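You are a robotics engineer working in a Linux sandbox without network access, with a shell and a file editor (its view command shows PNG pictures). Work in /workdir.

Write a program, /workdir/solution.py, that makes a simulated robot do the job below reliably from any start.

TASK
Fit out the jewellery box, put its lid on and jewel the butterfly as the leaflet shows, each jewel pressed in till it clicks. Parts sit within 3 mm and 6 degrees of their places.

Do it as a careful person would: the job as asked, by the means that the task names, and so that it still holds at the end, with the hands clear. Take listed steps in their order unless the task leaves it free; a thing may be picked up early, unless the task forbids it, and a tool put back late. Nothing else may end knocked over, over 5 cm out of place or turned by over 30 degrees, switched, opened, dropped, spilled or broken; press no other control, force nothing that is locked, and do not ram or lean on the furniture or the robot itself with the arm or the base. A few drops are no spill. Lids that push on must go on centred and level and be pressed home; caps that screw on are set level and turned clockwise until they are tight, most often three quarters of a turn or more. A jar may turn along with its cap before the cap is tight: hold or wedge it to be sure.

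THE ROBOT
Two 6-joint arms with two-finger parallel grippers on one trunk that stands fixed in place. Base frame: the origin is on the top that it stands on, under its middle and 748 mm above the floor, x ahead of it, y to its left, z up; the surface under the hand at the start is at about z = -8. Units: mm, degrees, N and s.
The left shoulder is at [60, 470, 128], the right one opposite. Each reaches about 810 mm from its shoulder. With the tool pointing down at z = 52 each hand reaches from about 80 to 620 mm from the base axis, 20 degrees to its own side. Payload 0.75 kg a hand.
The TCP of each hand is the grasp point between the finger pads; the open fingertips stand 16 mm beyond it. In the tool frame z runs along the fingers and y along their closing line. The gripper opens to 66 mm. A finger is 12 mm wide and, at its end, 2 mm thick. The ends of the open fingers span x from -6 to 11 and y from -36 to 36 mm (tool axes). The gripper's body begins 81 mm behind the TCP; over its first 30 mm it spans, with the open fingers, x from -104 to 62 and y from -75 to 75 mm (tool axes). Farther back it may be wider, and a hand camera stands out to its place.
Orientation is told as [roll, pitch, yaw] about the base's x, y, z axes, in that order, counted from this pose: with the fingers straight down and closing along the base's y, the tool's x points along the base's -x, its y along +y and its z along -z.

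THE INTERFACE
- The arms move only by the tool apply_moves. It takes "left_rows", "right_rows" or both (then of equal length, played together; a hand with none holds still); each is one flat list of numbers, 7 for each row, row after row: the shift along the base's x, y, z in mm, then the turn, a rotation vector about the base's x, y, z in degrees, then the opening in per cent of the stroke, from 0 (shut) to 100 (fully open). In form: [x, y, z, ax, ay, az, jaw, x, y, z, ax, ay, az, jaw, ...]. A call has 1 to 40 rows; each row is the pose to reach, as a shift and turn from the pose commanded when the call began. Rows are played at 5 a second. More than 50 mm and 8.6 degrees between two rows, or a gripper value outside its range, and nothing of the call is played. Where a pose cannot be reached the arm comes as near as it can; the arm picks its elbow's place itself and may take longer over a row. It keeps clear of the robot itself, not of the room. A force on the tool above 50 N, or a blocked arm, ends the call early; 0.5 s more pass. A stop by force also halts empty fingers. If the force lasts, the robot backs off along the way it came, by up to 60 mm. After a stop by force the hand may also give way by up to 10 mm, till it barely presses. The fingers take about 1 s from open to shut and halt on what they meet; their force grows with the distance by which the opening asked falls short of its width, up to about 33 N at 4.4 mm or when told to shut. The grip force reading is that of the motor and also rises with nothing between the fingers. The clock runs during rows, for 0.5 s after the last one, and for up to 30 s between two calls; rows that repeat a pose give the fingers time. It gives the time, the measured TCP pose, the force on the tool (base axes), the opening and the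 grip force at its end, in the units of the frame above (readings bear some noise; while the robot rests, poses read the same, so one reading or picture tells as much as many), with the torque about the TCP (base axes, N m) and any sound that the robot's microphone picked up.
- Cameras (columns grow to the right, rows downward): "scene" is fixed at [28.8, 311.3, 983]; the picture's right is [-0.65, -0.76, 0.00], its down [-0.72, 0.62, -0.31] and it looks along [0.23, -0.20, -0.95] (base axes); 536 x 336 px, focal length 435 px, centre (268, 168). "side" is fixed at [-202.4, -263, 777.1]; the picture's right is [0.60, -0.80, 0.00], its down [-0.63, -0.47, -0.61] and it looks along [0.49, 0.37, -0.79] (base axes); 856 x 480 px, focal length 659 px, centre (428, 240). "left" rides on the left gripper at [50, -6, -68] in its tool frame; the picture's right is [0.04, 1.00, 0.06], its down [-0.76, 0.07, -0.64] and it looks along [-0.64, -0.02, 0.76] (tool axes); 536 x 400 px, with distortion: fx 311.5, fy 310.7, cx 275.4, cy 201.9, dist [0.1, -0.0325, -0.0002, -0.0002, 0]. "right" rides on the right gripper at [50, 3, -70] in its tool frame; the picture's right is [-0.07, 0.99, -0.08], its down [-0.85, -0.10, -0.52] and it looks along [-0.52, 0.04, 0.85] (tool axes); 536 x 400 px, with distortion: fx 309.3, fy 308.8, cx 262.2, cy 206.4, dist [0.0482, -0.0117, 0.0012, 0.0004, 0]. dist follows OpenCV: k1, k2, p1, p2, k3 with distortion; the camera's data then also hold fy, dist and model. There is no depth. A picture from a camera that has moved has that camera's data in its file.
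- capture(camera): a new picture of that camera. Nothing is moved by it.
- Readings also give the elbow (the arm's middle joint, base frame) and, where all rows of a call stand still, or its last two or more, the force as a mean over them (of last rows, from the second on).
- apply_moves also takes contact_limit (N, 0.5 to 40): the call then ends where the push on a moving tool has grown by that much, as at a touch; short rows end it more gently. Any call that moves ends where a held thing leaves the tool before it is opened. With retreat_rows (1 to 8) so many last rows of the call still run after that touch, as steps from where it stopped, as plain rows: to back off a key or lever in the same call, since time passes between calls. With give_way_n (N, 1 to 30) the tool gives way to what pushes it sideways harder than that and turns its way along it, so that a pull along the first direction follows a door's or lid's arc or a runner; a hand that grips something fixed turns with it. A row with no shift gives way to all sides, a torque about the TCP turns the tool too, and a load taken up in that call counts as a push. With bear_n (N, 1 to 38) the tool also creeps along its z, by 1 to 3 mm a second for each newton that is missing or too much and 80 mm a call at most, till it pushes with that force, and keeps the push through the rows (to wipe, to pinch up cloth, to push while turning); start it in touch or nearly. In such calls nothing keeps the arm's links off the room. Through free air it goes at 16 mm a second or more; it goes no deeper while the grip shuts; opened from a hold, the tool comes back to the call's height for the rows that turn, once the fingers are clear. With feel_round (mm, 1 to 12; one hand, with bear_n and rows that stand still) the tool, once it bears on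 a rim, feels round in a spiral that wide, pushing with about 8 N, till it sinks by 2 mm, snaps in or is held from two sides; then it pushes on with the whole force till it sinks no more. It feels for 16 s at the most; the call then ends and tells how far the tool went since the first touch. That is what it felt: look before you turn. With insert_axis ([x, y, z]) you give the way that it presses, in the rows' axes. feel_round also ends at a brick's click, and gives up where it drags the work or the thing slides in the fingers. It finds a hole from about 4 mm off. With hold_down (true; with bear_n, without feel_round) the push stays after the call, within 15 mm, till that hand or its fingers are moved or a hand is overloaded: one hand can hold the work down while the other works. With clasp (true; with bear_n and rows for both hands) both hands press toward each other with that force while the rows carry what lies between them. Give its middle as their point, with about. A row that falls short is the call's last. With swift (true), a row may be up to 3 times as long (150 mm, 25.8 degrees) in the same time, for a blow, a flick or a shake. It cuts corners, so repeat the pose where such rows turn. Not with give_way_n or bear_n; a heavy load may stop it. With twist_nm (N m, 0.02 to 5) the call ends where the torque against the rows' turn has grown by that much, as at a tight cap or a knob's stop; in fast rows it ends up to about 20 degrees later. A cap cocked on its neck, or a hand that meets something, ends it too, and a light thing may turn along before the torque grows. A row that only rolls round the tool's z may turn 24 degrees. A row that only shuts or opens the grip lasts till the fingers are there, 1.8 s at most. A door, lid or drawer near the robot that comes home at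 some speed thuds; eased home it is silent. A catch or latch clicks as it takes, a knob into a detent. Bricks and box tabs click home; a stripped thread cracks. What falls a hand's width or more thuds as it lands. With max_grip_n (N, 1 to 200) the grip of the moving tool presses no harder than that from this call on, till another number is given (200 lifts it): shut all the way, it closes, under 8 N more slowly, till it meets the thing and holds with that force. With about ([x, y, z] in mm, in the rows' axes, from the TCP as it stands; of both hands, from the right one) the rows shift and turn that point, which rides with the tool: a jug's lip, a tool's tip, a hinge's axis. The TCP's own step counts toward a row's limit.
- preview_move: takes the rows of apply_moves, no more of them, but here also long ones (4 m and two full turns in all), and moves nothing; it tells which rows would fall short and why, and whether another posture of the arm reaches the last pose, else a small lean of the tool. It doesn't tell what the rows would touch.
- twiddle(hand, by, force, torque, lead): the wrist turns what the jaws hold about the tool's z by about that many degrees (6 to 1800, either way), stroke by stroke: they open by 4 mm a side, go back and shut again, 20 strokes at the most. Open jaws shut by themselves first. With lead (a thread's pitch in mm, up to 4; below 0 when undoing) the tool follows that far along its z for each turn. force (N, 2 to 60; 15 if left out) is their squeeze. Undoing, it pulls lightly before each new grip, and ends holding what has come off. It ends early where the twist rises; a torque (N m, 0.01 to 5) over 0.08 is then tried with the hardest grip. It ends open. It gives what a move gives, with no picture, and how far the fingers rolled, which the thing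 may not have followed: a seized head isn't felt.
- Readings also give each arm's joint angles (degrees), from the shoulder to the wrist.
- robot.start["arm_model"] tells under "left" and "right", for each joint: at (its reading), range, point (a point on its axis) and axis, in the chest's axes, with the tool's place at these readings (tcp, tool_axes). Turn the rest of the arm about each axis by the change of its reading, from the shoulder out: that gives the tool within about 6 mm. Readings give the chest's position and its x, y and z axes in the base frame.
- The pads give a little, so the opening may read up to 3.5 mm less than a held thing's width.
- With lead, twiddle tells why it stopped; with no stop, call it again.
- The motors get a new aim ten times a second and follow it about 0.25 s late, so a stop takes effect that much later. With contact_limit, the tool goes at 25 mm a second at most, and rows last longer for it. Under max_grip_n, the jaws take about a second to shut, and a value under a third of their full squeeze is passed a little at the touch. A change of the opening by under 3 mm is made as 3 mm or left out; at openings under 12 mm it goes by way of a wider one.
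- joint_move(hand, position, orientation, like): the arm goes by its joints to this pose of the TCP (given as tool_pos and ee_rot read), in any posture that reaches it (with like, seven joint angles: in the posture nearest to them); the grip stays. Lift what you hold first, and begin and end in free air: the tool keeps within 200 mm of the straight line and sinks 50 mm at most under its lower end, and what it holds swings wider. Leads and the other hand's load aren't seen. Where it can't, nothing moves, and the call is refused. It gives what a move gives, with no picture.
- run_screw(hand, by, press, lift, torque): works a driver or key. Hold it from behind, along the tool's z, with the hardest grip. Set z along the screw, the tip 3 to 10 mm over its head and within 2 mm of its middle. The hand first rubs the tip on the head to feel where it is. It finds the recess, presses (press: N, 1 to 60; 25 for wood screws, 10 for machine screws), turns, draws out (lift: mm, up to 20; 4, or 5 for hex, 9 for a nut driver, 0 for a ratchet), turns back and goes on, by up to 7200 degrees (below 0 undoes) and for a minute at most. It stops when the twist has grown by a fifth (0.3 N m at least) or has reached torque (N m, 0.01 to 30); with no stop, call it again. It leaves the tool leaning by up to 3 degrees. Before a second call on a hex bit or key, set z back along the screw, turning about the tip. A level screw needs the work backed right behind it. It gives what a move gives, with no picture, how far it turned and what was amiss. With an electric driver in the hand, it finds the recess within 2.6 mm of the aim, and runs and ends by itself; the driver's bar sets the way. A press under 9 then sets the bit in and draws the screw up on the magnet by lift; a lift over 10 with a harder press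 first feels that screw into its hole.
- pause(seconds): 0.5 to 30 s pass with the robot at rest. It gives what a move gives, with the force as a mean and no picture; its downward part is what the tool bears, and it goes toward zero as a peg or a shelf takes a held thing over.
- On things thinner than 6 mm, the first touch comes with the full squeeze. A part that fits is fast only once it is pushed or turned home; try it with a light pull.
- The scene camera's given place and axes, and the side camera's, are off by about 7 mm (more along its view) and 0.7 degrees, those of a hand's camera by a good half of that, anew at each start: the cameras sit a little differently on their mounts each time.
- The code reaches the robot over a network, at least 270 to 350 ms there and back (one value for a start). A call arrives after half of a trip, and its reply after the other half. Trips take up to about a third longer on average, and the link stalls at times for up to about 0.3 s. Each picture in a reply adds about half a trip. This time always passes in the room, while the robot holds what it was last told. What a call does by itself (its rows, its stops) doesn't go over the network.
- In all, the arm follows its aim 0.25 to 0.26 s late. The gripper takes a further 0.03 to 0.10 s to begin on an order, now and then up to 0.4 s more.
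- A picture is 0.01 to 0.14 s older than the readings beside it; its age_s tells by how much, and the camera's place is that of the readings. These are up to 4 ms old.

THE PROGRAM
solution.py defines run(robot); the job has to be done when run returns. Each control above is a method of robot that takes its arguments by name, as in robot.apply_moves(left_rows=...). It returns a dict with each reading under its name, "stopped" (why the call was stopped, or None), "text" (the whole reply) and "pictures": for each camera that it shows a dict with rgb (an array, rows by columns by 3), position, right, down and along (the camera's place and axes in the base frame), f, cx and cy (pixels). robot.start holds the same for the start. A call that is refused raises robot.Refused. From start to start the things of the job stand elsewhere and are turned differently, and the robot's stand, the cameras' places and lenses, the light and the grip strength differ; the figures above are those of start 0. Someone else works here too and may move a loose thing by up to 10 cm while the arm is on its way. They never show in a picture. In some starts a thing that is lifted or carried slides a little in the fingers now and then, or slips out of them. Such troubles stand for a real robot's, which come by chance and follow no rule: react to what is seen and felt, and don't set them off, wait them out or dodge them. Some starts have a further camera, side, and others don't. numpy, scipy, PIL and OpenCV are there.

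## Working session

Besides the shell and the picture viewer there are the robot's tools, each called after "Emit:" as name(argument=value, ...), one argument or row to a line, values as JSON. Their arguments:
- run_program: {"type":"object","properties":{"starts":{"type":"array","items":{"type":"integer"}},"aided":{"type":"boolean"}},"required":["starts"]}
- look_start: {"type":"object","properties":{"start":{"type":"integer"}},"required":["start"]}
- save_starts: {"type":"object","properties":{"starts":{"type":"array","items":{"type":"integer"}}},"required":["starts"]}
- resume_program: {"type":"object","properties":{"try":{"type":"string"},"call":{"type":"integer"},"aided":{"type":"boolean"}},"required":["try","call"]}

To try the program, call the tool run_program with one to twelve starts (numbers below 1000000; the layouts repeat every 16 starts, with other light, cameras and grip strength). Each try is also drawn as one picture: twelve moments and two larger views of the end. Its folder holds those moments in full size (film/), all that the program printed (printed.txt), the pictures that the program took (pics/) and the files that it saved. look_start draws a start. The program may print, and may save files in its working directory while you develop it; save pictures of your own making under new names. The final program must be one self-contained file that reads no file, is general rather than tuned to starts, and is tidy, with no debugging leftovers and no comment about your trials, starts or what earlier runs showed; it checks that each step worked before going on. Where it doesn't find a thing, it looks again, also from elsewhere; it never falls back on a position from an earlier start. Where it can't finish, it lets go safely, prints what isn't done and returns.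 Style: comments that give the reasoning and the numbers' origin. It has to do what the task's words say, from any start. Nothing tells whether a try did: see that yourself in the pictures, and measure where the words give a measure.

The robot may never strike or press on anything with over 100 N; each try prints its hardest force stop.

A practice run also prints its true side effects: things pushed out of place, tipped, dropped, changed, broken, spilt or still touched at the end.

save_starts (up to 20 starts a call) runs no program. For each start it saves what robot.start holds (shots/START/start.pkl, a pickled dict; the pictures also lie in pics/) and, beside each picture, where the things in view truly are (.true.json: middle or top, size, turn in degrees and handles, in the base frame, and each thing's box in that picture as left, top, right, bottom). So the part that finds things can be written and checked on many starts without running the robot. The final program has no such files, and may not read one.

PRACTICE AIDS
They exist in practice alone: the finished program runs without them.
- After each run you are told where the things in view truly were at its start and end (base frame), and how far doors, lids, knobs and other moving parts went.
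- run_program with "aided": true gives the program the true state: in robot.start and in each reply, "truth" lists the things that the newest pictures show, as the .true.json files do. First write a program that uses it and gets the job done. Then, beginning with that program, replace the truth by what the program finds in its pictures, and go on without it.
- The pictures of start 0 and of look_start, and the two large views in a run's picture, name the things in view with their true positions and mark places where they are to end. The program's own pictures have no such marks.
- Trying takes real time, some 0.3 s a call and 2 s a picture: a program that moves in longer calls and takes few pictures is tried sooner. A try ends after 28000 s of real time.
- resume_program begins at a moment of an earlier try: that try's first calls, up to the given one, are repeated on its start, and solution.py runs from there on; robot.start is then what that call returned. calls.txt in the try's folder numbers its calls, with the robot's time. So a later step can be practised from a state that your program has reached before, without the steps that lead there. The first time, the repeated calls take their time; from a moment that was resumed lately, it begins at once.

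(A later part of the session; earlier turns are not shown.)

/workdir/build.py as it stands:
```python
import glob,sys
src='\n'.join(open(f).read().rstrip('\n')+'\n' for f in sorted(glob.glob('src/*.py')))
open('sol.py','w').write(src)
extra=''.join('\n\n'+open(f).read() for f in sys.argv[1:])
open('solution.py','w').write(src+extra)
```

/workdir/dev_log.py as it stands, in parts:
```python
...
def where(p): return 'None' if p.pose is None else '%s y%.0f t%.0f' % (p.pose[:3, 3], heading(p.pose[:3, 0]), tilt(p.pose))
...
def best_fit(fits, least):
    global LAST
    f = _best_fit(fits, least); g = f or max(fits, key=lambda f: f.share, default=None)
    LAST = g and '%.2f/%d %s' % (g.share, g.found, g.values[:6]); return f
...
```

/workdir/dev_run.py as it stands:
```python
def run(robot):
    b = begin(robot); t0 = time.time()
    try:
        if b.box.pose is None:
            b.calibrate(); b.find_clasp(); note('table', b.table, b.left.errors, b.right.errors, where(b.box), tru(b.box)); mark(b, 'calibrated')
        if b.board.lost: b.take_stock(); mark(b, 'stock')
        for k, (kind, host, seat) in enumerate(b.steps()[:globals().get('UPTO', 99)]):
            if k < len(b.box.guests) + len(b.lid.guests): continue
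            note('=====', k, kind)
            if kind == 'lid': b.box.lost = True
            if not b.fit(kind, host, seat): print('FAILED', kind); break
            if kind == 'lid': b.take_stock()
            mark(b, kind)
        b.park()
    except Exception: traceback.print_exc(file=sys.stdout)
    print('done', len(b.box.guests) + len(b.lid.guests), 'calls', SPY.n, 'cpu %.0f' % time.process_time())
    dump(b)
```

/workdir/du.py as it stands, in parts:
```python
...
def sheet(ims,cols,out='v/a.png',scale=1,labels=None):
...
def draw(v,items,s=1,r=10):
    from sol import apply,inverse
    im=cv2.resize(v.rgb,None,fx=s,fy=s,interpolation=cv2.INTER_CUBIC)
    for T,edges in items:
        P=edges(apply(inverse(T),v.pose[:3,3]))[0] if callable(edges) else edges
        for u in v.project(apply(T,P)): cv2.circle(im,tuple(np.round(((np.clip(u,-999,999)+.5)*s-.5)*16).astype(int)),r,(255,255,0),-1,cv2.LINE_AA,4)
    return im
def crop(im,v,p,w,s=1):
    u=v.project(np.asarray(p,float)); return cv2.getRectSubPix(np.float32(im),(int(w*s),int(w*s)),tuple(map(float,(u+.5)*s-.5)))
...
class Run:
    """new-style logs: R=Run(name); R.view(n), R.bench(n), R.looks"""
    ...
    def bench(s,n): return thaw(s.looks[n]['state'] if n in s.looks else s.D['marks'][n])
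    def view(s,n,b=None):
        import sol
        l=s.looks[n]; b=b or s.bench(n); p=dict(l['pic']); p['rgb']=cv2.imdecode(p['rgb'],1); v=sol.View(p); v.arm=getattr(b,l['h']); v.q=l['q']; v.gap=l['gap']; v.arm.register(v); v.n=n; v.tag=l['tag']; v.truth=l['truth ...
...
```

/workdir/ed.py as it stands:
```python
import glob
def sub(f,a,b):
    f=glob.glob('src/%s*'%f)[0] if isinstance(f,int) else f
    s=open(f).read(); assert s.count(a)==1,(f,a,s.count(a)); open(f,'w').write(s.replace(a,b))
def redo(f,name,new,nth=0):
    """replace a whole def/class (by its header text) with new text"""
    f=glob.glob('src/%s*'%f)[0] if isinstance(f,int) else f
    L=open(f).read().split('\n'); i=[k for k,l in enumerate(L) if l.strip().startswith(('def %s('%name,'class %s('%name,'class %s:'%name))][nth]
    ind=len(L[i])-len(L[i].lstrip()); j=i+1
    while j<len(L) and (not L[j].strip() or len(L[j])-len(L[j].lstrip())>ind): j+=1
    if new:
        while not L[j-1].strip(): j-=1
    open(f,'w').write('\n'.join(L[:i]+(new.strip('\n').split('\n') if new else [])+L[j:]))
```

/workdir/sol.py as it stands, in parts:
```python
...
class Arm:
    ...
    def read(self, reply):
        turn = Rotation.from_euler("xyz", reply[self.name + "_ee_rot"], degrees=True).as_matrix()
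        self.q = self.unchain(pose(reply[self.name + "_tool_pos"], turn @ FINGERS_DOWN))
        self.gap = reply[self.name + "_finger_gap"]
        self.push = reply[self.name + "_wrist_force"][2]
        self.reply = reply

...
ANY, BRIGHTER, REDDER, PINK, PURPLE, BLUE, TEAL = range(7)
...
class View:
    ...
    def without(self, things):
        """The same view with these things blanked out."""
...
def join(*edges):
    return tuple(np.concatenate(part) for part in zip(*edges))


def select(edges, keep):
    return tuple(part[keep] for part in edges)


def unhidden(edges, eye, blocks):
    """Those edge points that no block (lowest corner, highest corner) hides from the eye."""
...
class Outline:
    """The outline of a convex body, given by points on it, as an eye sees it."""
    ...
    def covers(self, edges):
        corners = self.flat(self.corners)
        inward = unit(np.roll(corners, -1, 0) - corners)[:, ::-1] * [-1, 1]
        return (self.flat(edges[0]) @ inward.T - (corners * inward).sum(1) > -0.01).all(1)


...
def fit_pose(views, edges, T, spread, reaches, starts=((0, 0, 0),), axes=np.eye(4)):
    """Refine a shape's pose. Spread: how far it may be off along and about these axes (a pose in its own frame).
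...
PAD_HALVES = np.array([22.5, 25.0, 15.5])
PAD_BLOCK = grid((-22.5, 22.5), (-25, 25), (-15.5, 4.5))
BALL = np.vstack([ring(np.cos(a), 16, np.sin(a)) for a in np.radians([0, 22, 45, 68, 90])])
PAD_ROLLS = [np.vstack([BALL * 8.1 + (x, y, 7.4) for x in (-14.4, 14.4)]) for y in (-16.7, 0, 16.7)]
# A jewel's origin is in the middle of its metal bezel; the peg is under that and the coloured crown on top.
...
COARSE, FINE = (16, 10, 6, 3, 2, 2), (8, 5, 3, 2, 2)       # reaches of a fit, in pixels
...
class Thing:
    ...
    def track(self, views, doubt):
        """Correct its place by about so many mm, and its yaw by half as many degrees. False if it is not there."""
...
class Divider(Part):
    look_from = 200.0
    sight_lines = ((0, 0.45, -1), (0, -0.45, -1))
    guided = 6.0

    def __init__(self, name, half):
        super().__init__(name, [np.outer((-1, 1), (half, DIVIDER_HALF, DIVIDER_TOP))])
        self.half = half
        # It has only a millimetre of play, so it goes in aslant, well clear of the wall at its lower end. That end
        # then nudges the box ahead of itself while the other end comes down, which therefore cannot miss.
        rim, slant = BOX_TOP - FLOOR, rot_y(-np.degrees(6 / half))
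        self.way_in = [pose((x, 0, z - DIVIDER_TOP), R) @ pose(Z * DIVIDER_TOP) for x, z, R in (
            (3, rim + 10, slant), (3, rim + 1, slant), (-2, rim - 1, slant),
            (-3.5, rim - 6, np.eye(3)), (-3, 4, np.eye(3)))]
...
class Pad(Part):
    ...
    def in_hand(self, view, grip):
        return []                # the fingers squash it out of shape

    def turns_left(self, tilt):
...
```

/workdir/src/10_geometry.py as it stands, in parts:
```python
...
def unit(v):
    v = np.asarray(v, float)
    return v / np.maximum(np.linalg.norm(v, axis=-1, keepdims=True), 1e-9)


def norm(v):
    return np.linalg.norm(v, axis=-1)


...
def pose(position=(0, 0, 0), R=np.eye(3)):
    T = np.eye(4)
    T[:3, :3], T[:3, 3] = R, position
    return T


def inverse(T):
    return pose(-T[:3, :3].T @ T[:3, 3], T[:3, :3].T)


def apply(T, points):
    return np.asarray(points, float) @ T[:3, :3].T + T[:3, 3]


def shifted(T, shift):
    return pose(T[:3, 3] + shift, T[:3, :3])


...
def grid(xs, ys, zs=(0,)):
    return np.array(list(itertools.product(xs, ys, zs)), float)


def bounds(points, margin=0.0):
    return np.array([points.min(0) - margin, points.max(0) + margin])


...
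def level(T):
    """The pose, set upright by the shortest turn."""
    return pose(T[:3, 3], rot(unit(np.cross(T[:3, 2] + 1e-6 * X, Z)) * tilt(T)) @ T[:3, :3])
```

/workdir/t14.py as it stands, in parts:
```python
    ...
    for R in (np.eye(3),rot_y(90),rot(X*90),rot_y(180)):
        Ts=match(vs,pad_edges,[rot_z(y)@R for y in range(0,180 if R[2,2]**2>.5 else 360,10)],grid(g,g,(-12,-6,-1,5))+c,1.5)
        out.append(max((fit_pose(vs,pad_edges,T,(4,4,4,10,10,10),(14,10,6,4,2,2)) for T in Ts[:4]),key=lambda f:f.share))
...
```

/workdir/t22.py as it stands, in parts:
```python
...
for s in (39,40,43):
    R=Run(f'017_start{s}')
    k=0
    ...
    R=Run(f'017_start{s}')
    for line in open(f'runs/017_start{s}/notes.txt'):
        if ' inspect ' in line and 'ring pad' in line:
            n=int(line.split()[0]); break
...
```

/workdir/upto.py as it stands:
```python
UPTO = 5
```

View /workdir/v/a.png

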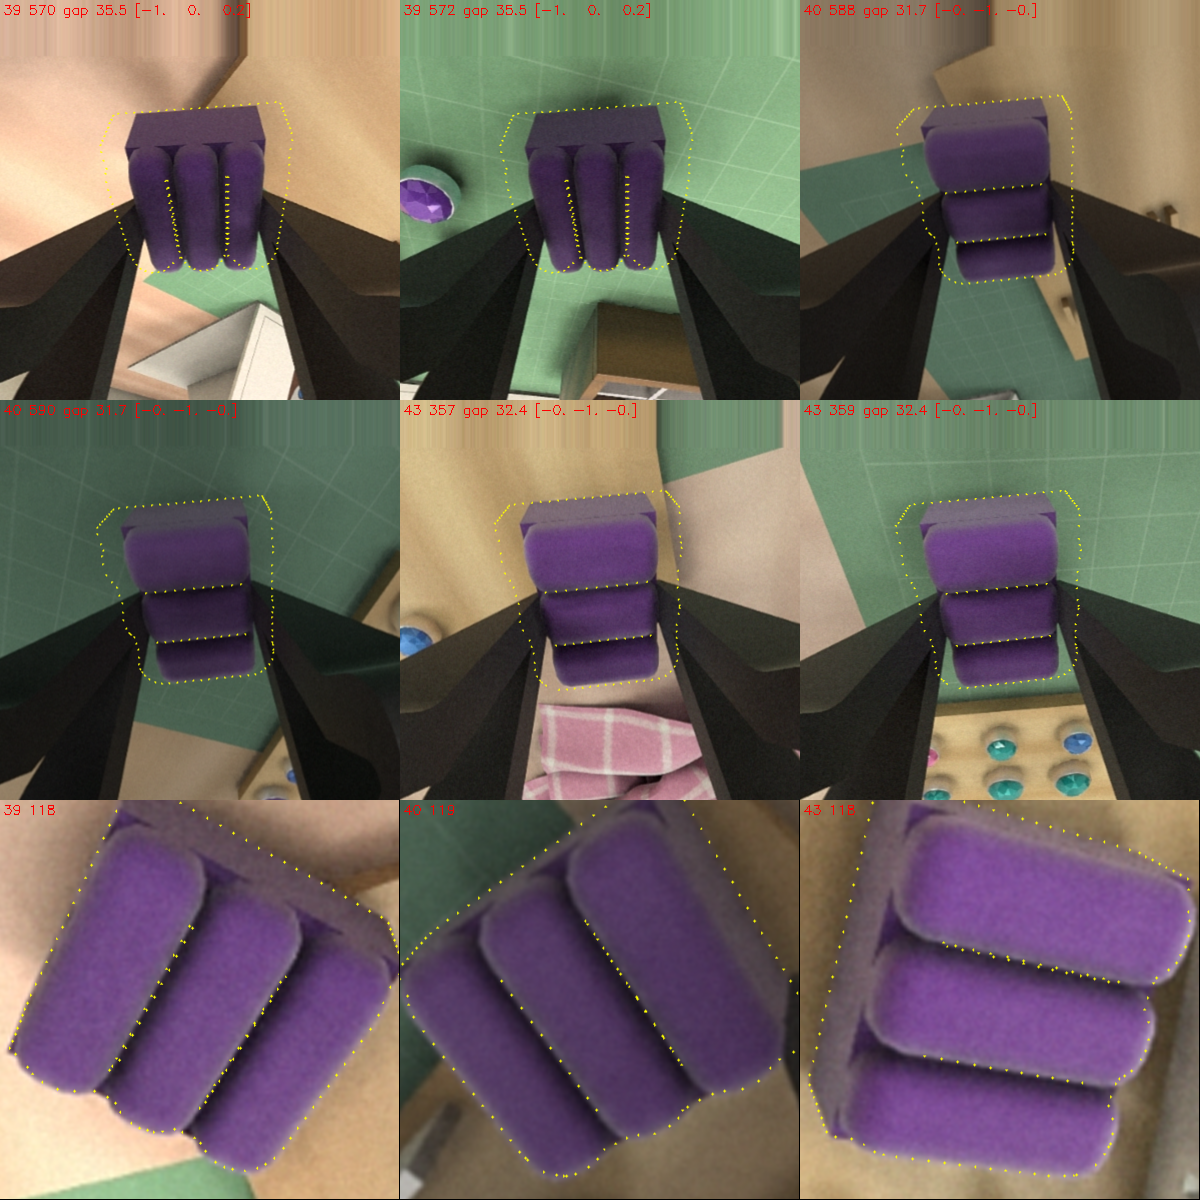

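```bash
cd /workdir && export OMP_NUM_THREADS=1 && cat > t23.py <<'EOF'
from du import *; from sol import *; import sol,re
np.set_printoptions(precision=2)
cases=[]
for s in (39,40,43):
    R=Run(f'017_start{s}'); k=0
    for n in R.looks:
        b=R.bench(n)
        if b.working and b.working.load is b.pad and k<2:
            v=R.view(n); k+=1; c=np.abs(b.working.hold[1,:3]).round(); cases.append(('hand',[v],b.pad.pose,1+c*(v.gap/(2*PAD_HALVES)-1),[]))
    k=0
    for line in open(f'runs/017_start{s}/notes.txt'):
        if ' inspect ' in line and 'ring pad' in line:
            n=int(line.split()[0]); ns=[k for k in R.looks if k<=n][-2:]
            if ' off ' in line:
                b=R.bench(n); V=[R.view(k,b) for k in ns]; p=b.pad
                for q in [p]+b.box.guests: q.seat=shifted(q.seat,Z)
                if k<2 and b.box.track([v.without([p]) for v in V],3):
                    k+=1
                    hulls = [grid(*block.T) for block in b.box.blocks] + [apply(q.seat, q.hull) for q in b.box.guests]
                    cases.append(('cell',V,b.box.pose@p.seat,np.ones(3),[bounds(apply(inverse(p.seat), hull)) for hull in hulls]))
            elif n<200:
                b=R.bench([k for k in R.looks if k>n][0]); cases.append(('free',[R.view(k) for k in ns],b.pad.pose,np.ones(3),[]))
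def model(r,hx,hy,top,zb,pitch):
    block=grid((-22.5, 22.5), (-25, 25), (-15.5, zb))
    rolls=[(BALL*r+grid((r-hx,hx-r),(y+r-hy,y+hy-r),(top-r,))[:,None]).reshape(-1,3) for y in (-pitch,0,pitch)]
    return block,rolls
def edges(M,scale,blocks,eye0):
    eye=eye0/scale; block=Outline(M[0],eye); rolls=[Outline(p,eye) for p in sorted(M[1],key=lambda p:norm(p.mean(0)-eye))]
    E=[]
    if not blocks:
        e=block.edges(PURPLE,2.5); E.append(select(e,~np.any([o.covers(e) for o in rolls],0)))
    for k,r in enumerate(rolls):
        e=r.edges(PURPLE,2.5)
        for o in rolls[:k]: e=select(e,~o.covers(e))
        inner=np.any([o.covers(e) for o in [block]+rolls[k+1:]],0)
        E.append((e[0],e[1],np.where(inner|bool(blocks),BRIGHTER,PURPLE)))
    P,D,S=join(*E)
    return unhidden((P*scale,unit(D*scale),S),eye0,blocks)
def ev(p,show=False):
    M=model(*p); o=[]; ims=[]
    for kind,V,T,sc,bl in cases:
        E=partial(edges,M,sc,bl); f=fit_pose(V,E,T,(2,2,0.3,0.5,0.5,2) if kind=='cell' else (2,2,2,3,3,3),FINE); o.append(f.share)
        if show:
            print(kind,'%.2f/%d'%(f.share,f.found),f.values[:6]); v=V[-1]; z=1 if kind=='hand' else 2
            ims.append(crop(draw(v,[(f.pose,E)],z,r=12),v,f.pose[:3,3],300//z,z))
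    if show: sheet(ims,5)
    return np.mean(o)
p=np.array([6,22.3,8.0,15.5,2,16.7]); best=ev(p); print(best)
for step in (1,0.5,0.3):
    for i in range(6):
        for d in (step,-step):
            while 1:
                q=p.copy(); q[i]+=d
                if q[0]>q[2]: break
                e=ev(q)
                if e<=best: break
                p,best=q,e
    print(p,best)
ev(p,True)
EOF
time python3 t23.py
```

```text
0.6856174388187549
[ 6.  22.3  9.  15.5  1.  16.7] 0.7066190351452886
[ 6.  22.3  8.5 15.5  1.  16.7] 0.7548512407542693
[ 6.  22.3  8.5 15.5  1.3 16.7] 0.7551583541773547
hand 0.61/82 [ 0.64  0.26 -1.93  2.1  -4.57 -0.08]
hand 0.65/87 [ 0.67  0.3  -2.06  1.89 -4.46 -0.08]
free 0.82/238 [ 0.06 -0.03 -2.93  0.73 -2.45  0.02]
cell 0.73/169 [-0.43 -1.61 -0.1  -0.09  0.54  0.44]
hand 0.69/91 [-0.32  0.46 -2.53  0.92 -0.34 -0.34]
hand 0.74/95 [-0.47  0.46 -2.53  0.91 -0.32 -0.21]
free 0.79/211 [ 0.09  0.2  -2.54  1.11  0.97 -0.07]
cell 0.71/160 [ 0.24  1.63  0.13 -0.18 -0.12  1.03]
cell 0.79/178 [-0.12  1.66  0.33 -0.5  -0.07  1.  ]
hand 0.71/95 [ 0.27  0.19 -1.96  0.63 -0.53  0.1 ]
hand 0.72/94 [-0.34  0.17 -1.95  1.24 -0.17 -0.33]
free 0.84/246 [-0.46  0.21 -3.39  0.57  1.8   0.03]
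cell 0.96/197 [ 1.58 -1.47  0.2   0.3   0.18 -1.52]
cell 0.81/185 [ 1.13 -1.6   0.43  0.06 -0.46 -1.44]
real	0m13.662s
user	0m13.502s
sys	0m0.144s
```

View /workdir/v/a.png

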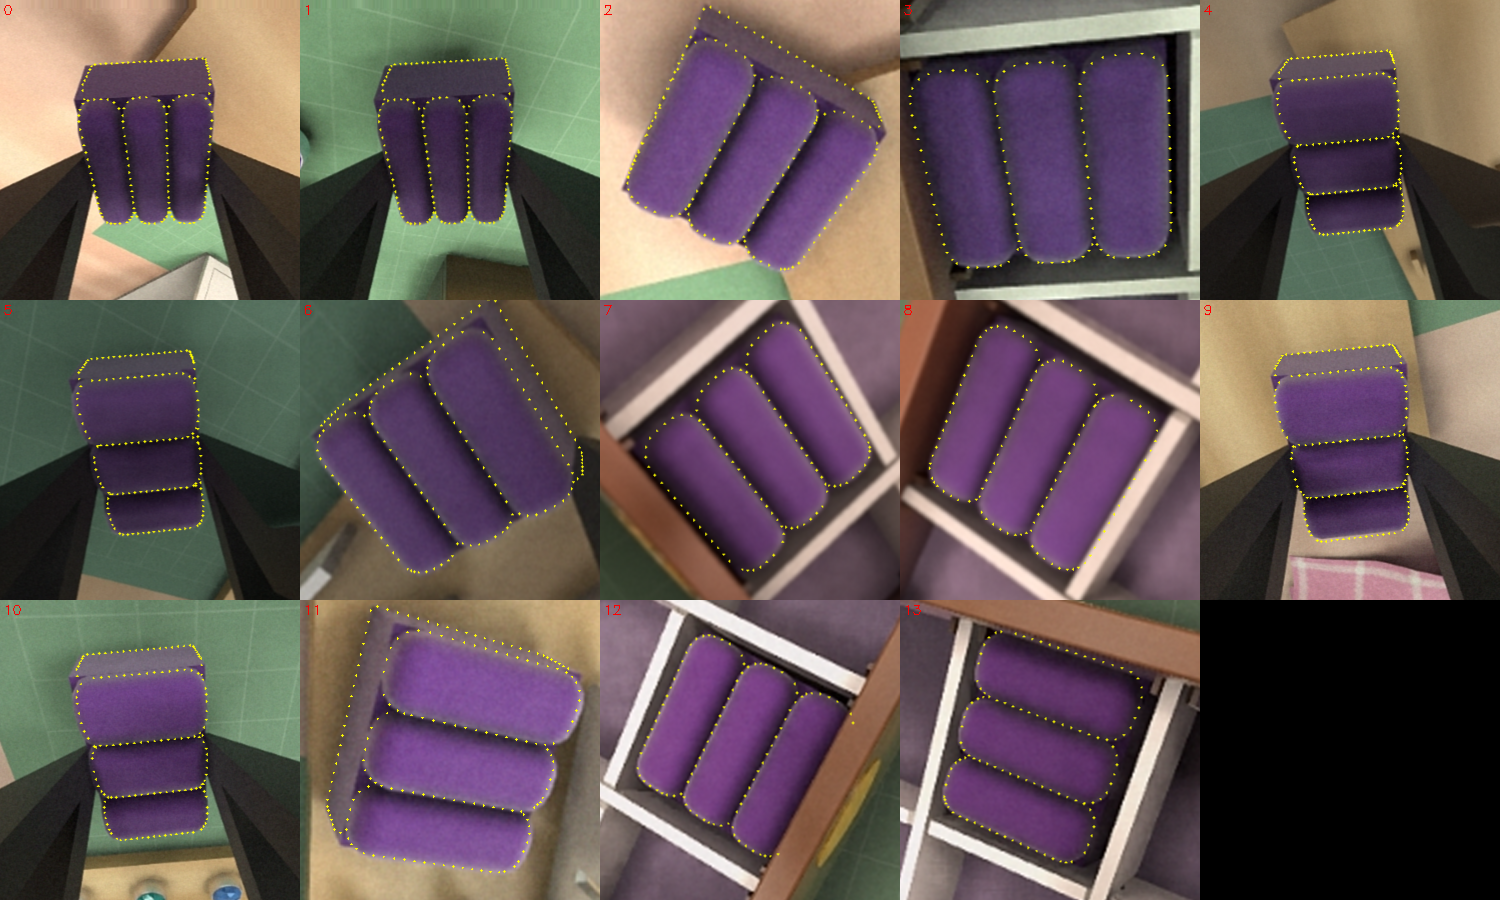

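```bash
cd /workdir && export OMP_NUM_THREADS=1 && python3 - <<'EOF'
s=open('t23.py').read()
s=s.replace("cases.append(('free',[R.view(k) for k in ns],b.pad.pose,np.ones(3),[]))","T=level(b.pad.pose); T[2,3]=b.board.pose[2,3]+26.5; cases.append(('free',[R.view(k) for k in ns],T,np.ones(3),[]))")
s=s.replace("if kind=='cell' else","if kind!='hand' else").replace("def model(r,hx,hy,top,zb,pitch):","def model(r,hx,hy,top,zb,pitch,bx,by):").replace("(-22.5, 22.5), (-25, 25)","(-bx,bx),(-by,by)")
s=s.replace("p=np.array([6,22.3,8.0,15.5,2,16.7])","p=np.array([6.5,22.3,8.4,15.5,4.5,16.7,22.5,25])").replace("range(6)","range(8)").replace("(1,0.5,0.3)","(1,0.5,0.3,0.5,0.2)")
open('t23.py','w').write(s)
EOF
time python3 t23.py
```

```text
0.7409037331389509
[ 5.5 22.3  8.4 13.5  4.5 16.7 22.5 24. ] 0.8038505096825591
[ 5.5 22.3  8.4 13.5  4.5 16.7 22.5 24. ] 0.8038505096825591
[ 5.5 22.3  8.4 13.5  4.5 16.7 22.5 24. ] 0.8038505096825591
[ 5.5 22.3  8.4 13.5  4.5 16.7 22.5 24. ] 0.8038505096825591
[ 5.5 22.3  8.4 13.5  4.5 16.7 22.5 24.2] 0.8048906166447545
hand 0.69/95 [ 0.03 -0.   -0.02  0.03 -3.72 -0.16]
hand 0.65/90 [ 0.03 -0.04 -0.06  0.03 -3.58 -0.18]
free 0.85/240 [-0.18 -0.23 -0.09 -0.09 -0.33  0.09]
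cell 0.76/176 [ 0.1  -1.68  0.5  -0.13  0.26  0.47]
hand 0.86/115 [-0.07 -0.9   1.06 -0.56 -0.67 -0.27]
hand 0.89/118 [-0.13 -0.97  1.16 -0.73 -0.52 -0.18]
free 0.79/223 [-0.04  0.48  0.33  0.17  0.03 -0.1 ]
cell 0.68/154 [ 0.93  2.09  0.46  0.22 -0.09  0.94]
cell 0.80/178 [ 0.31  1.11  0.79 -0.7  -0.03  0.99]
hand 0.83/111 [-0.01 -0.62  0.22 -1.98 -0.27 -0.17]
hand 0.90/120 [ 0.02 -1.18  1.41 -0.41 -0.46 -0.27]
free 0.84/258 [-0.02 -0.26  0.03 -0.82  0.53  0.07]
cell 0.99/200 [ 1.45 -0.94  0.66  0.47  0.19 -1.59]
cell 0.75/172 [ 1.61 -1.23  0.63  0.28 -0.32 -1.43]
real	0m27.835s
user	0m27.414s
sys	0m0.154s
```

View /workdir/v/a.png

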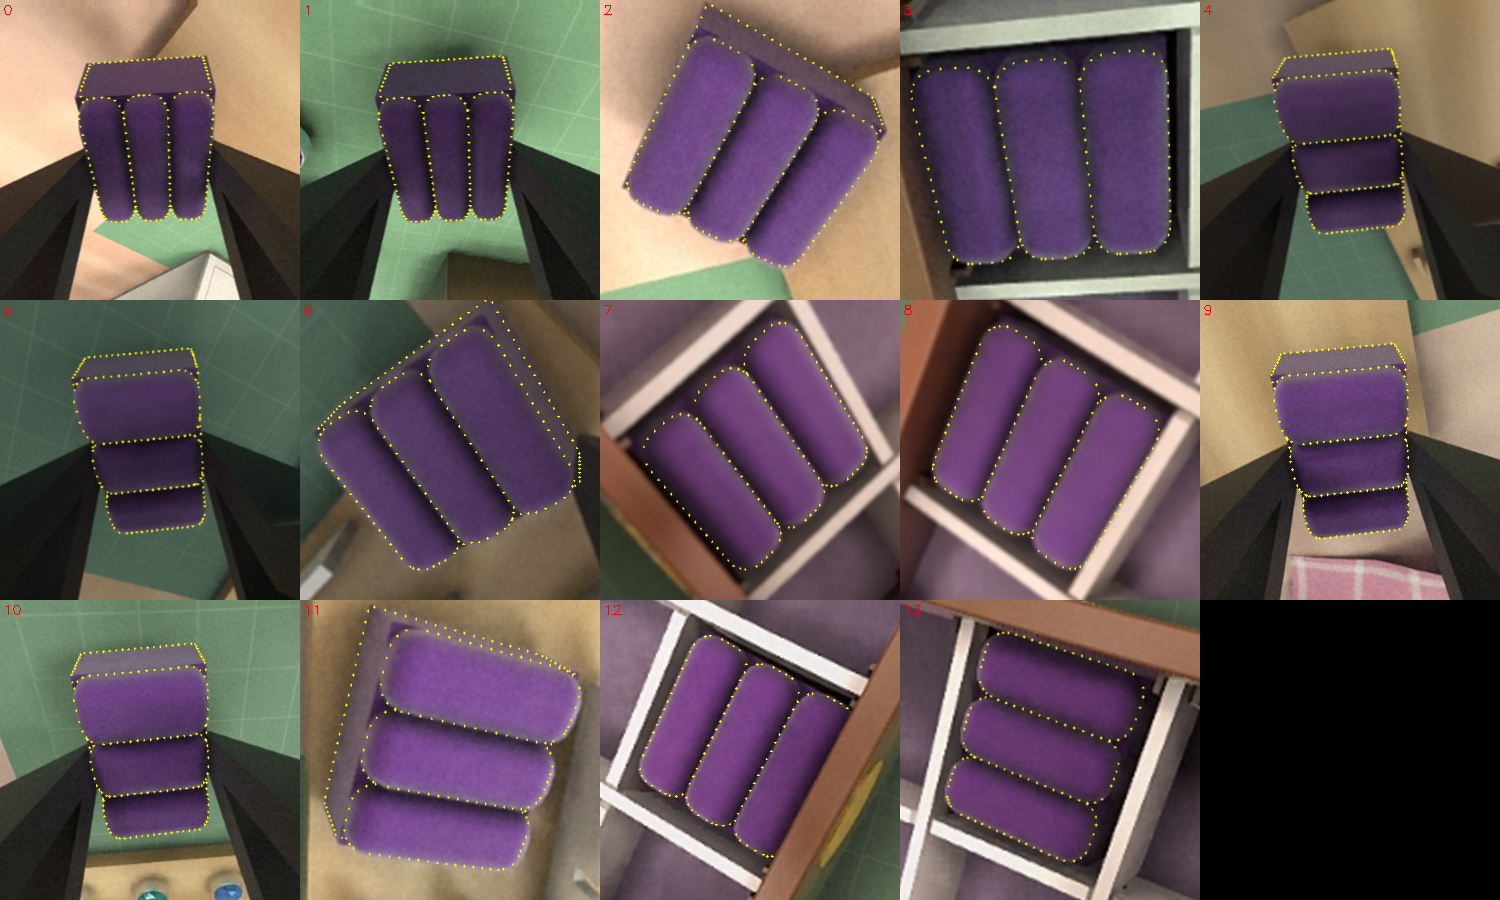

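```bash
cd /workdir && export OMP_NUM_THREADS=1 && cat > e3.py <<'EOF'
from ed import *
sub(40,'PAD_BLOCK = grid((-22.5, 22.5), (-25, 25), (-15.5, 4.5))','PAD_BLOCK = grid((-22.5, 22.5), (-24.5, 24.5), (-15.5, 4.5))')
sub(40,'PAD_ROLLS = [np.vstack([BALL * 8.1 + (x, y, 7.4) for x in (-14.4, 14.4)]) for y in (-16.7, 0, 16.7)]',
'''PAD_ROLLS = [np.vstack([BALL * 5.8 + corner for corner in grid((-16.5, 16.5), (y - 2.6, y + 2.6), (8.5,))])
             for y in (-16.7, 0, 16.7)]''')
redo(40,'pad_edges','''
def pad_edges(eye, in_cell=False):
    """The pad's purple outline, and its rolls, which are lighter than their grooves and than the gaps in its cell."""
    block = Outline(PAD_BLOCK, eye)
    rolls = [Outline(points, eye) for points in sorted(PAD_ROLLS, key=lambda points: norm(points.mean(0) - eye))]
    rim = block.edges(PURPLE, 2.5)
    edges = [] if in_cell else [select(rim, ~np.any([roll.covers(rim) for roll in rolls], 0))]
    for k, roll in enumerate(rolls):
        rim = roll.edges(PURPLE, 2.5)
        inner = np.any([other.covers(rim) for other in [block] + rolls[k + 1:]], 0) | in_cell
        rim[2][inner] = BRIGHTER
        hidden = [nearer.covers(rim) for nearer in rolls[:k]] + [inner & (eye[2] < 0.3 * norm(eye))]
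        edges.append(select(rim, ~np.any(hidden, 0)))
    return join(*edges)
''')
redo(45,'in_box','''
    def in_box(self, views, edges=None, least_share=0.8):
        """A fit of it standing in its seat, where the box and the other parts hide much of it; or None."""
        def showing(eye):
            return unhidden((edges or self.edges)(eye), eye, blocks)

        hulls = [grid(*block.T) for block in self.host.blocks] + [apply(p.seat, p.hull) for p in self.host.guests]
        blocks = [bounds(apply(inverse(self.seat), hull)) for hull in hulls]
        fit = fit_pose(views, showing, self.host.pose @ self.seat, (2, 2, 1, 0.5, 0.3, 2), FINE)
        return best_fit([fit], least_share)
''')
sub(45,'''        return []                # the fingers squash it out of shape
''','''        def squashed(eye):
            points, directions, signs = pad_edges(eye / scale)
            return points * scale, unit(directions * scale), signs

        scale = np.where(np.abs(grip[:3, 1]) > 0.7, view.gap / 2 / PAD_HALVES, 1)
        return [fit_pose([view], squashed, self.pose, (1.5, 0.2, 1, 0.5, 3, 0.5), COARSE, axes=grip)]

    def in_box(self, views):
        return super().in_box(views, partial(pad_edges, in_cell=True), 0.55)
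''')
sub(45,'''    guided = 6.0
''','''    guided = 6.0
    leeway = (3, 2.5, 3, 4, 2, 3)
''')
EOF
python3 e3.py && python3 build.py dev_log.py upto.py dev_run.py && python3 -c "import solution" && head -50 t14.py
```

```text
from du import *; from sol import *; import sys,time
ims=[]
for s in S16:
    b,V,D=replay('016_start%d'%s); W,tr,n0=world(b,D); sv=[v for v in V.values() if v.n>n0][:6]
    t=[t for t in tr if 'pad' in t['name']][0]; p=apply(W,t['centre'])
    places=level_grid((*b.board.pose[:2,3],b.table+28),3,180); flat=[top_down(v,places) for v in sv]; C=sorted(spots(flat,places,PURPLE,80),key=lambda c:-c[0])
    vs=[v for v in V.values() if v.n>n0+11 and norm(v.project(p)-(268,135))<35][:2]; t0=time.time(); g=np.arange(-10,11,2.5); c=C[0][1]; out=[]
    for R in (np.eye(3),rot_y(90),rot(X*90),rot_y(180)):
        Ts=match(vs,pad_edges,[rot_z(y)@R for y in range(0,180 if R[2,2]**2>.5 else 360,10)],grid(g,g,(-12,-6,-1,5))+c,1.5)
        out.append(max((fit_pose(vs,pad_edges,T,(4,4,4,10,10,10),(14,10,6,4,2,2)) for T in Ts[:4]),key=lambda f:f.share))
    f=out[0]; print(s,np.round([k for k,_ in C[:3]],2),(c-p)[:2],'|',f.pose[:3,3]-p,'tilt %d %.1f'%(t['tilt'],tilt(f.pose)),'yaw %.1f'%wrap(heading(f.pose[:3,0])-t['yaw'],180),np.array([f.share for f in out]),'%.1fs'%(time.time()-t0))
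    ims.append(crop(draw(vs[1],[(f.pose,pad_edges)],2,14),vs[1],p,170,2))
sheet(ims,5)
```

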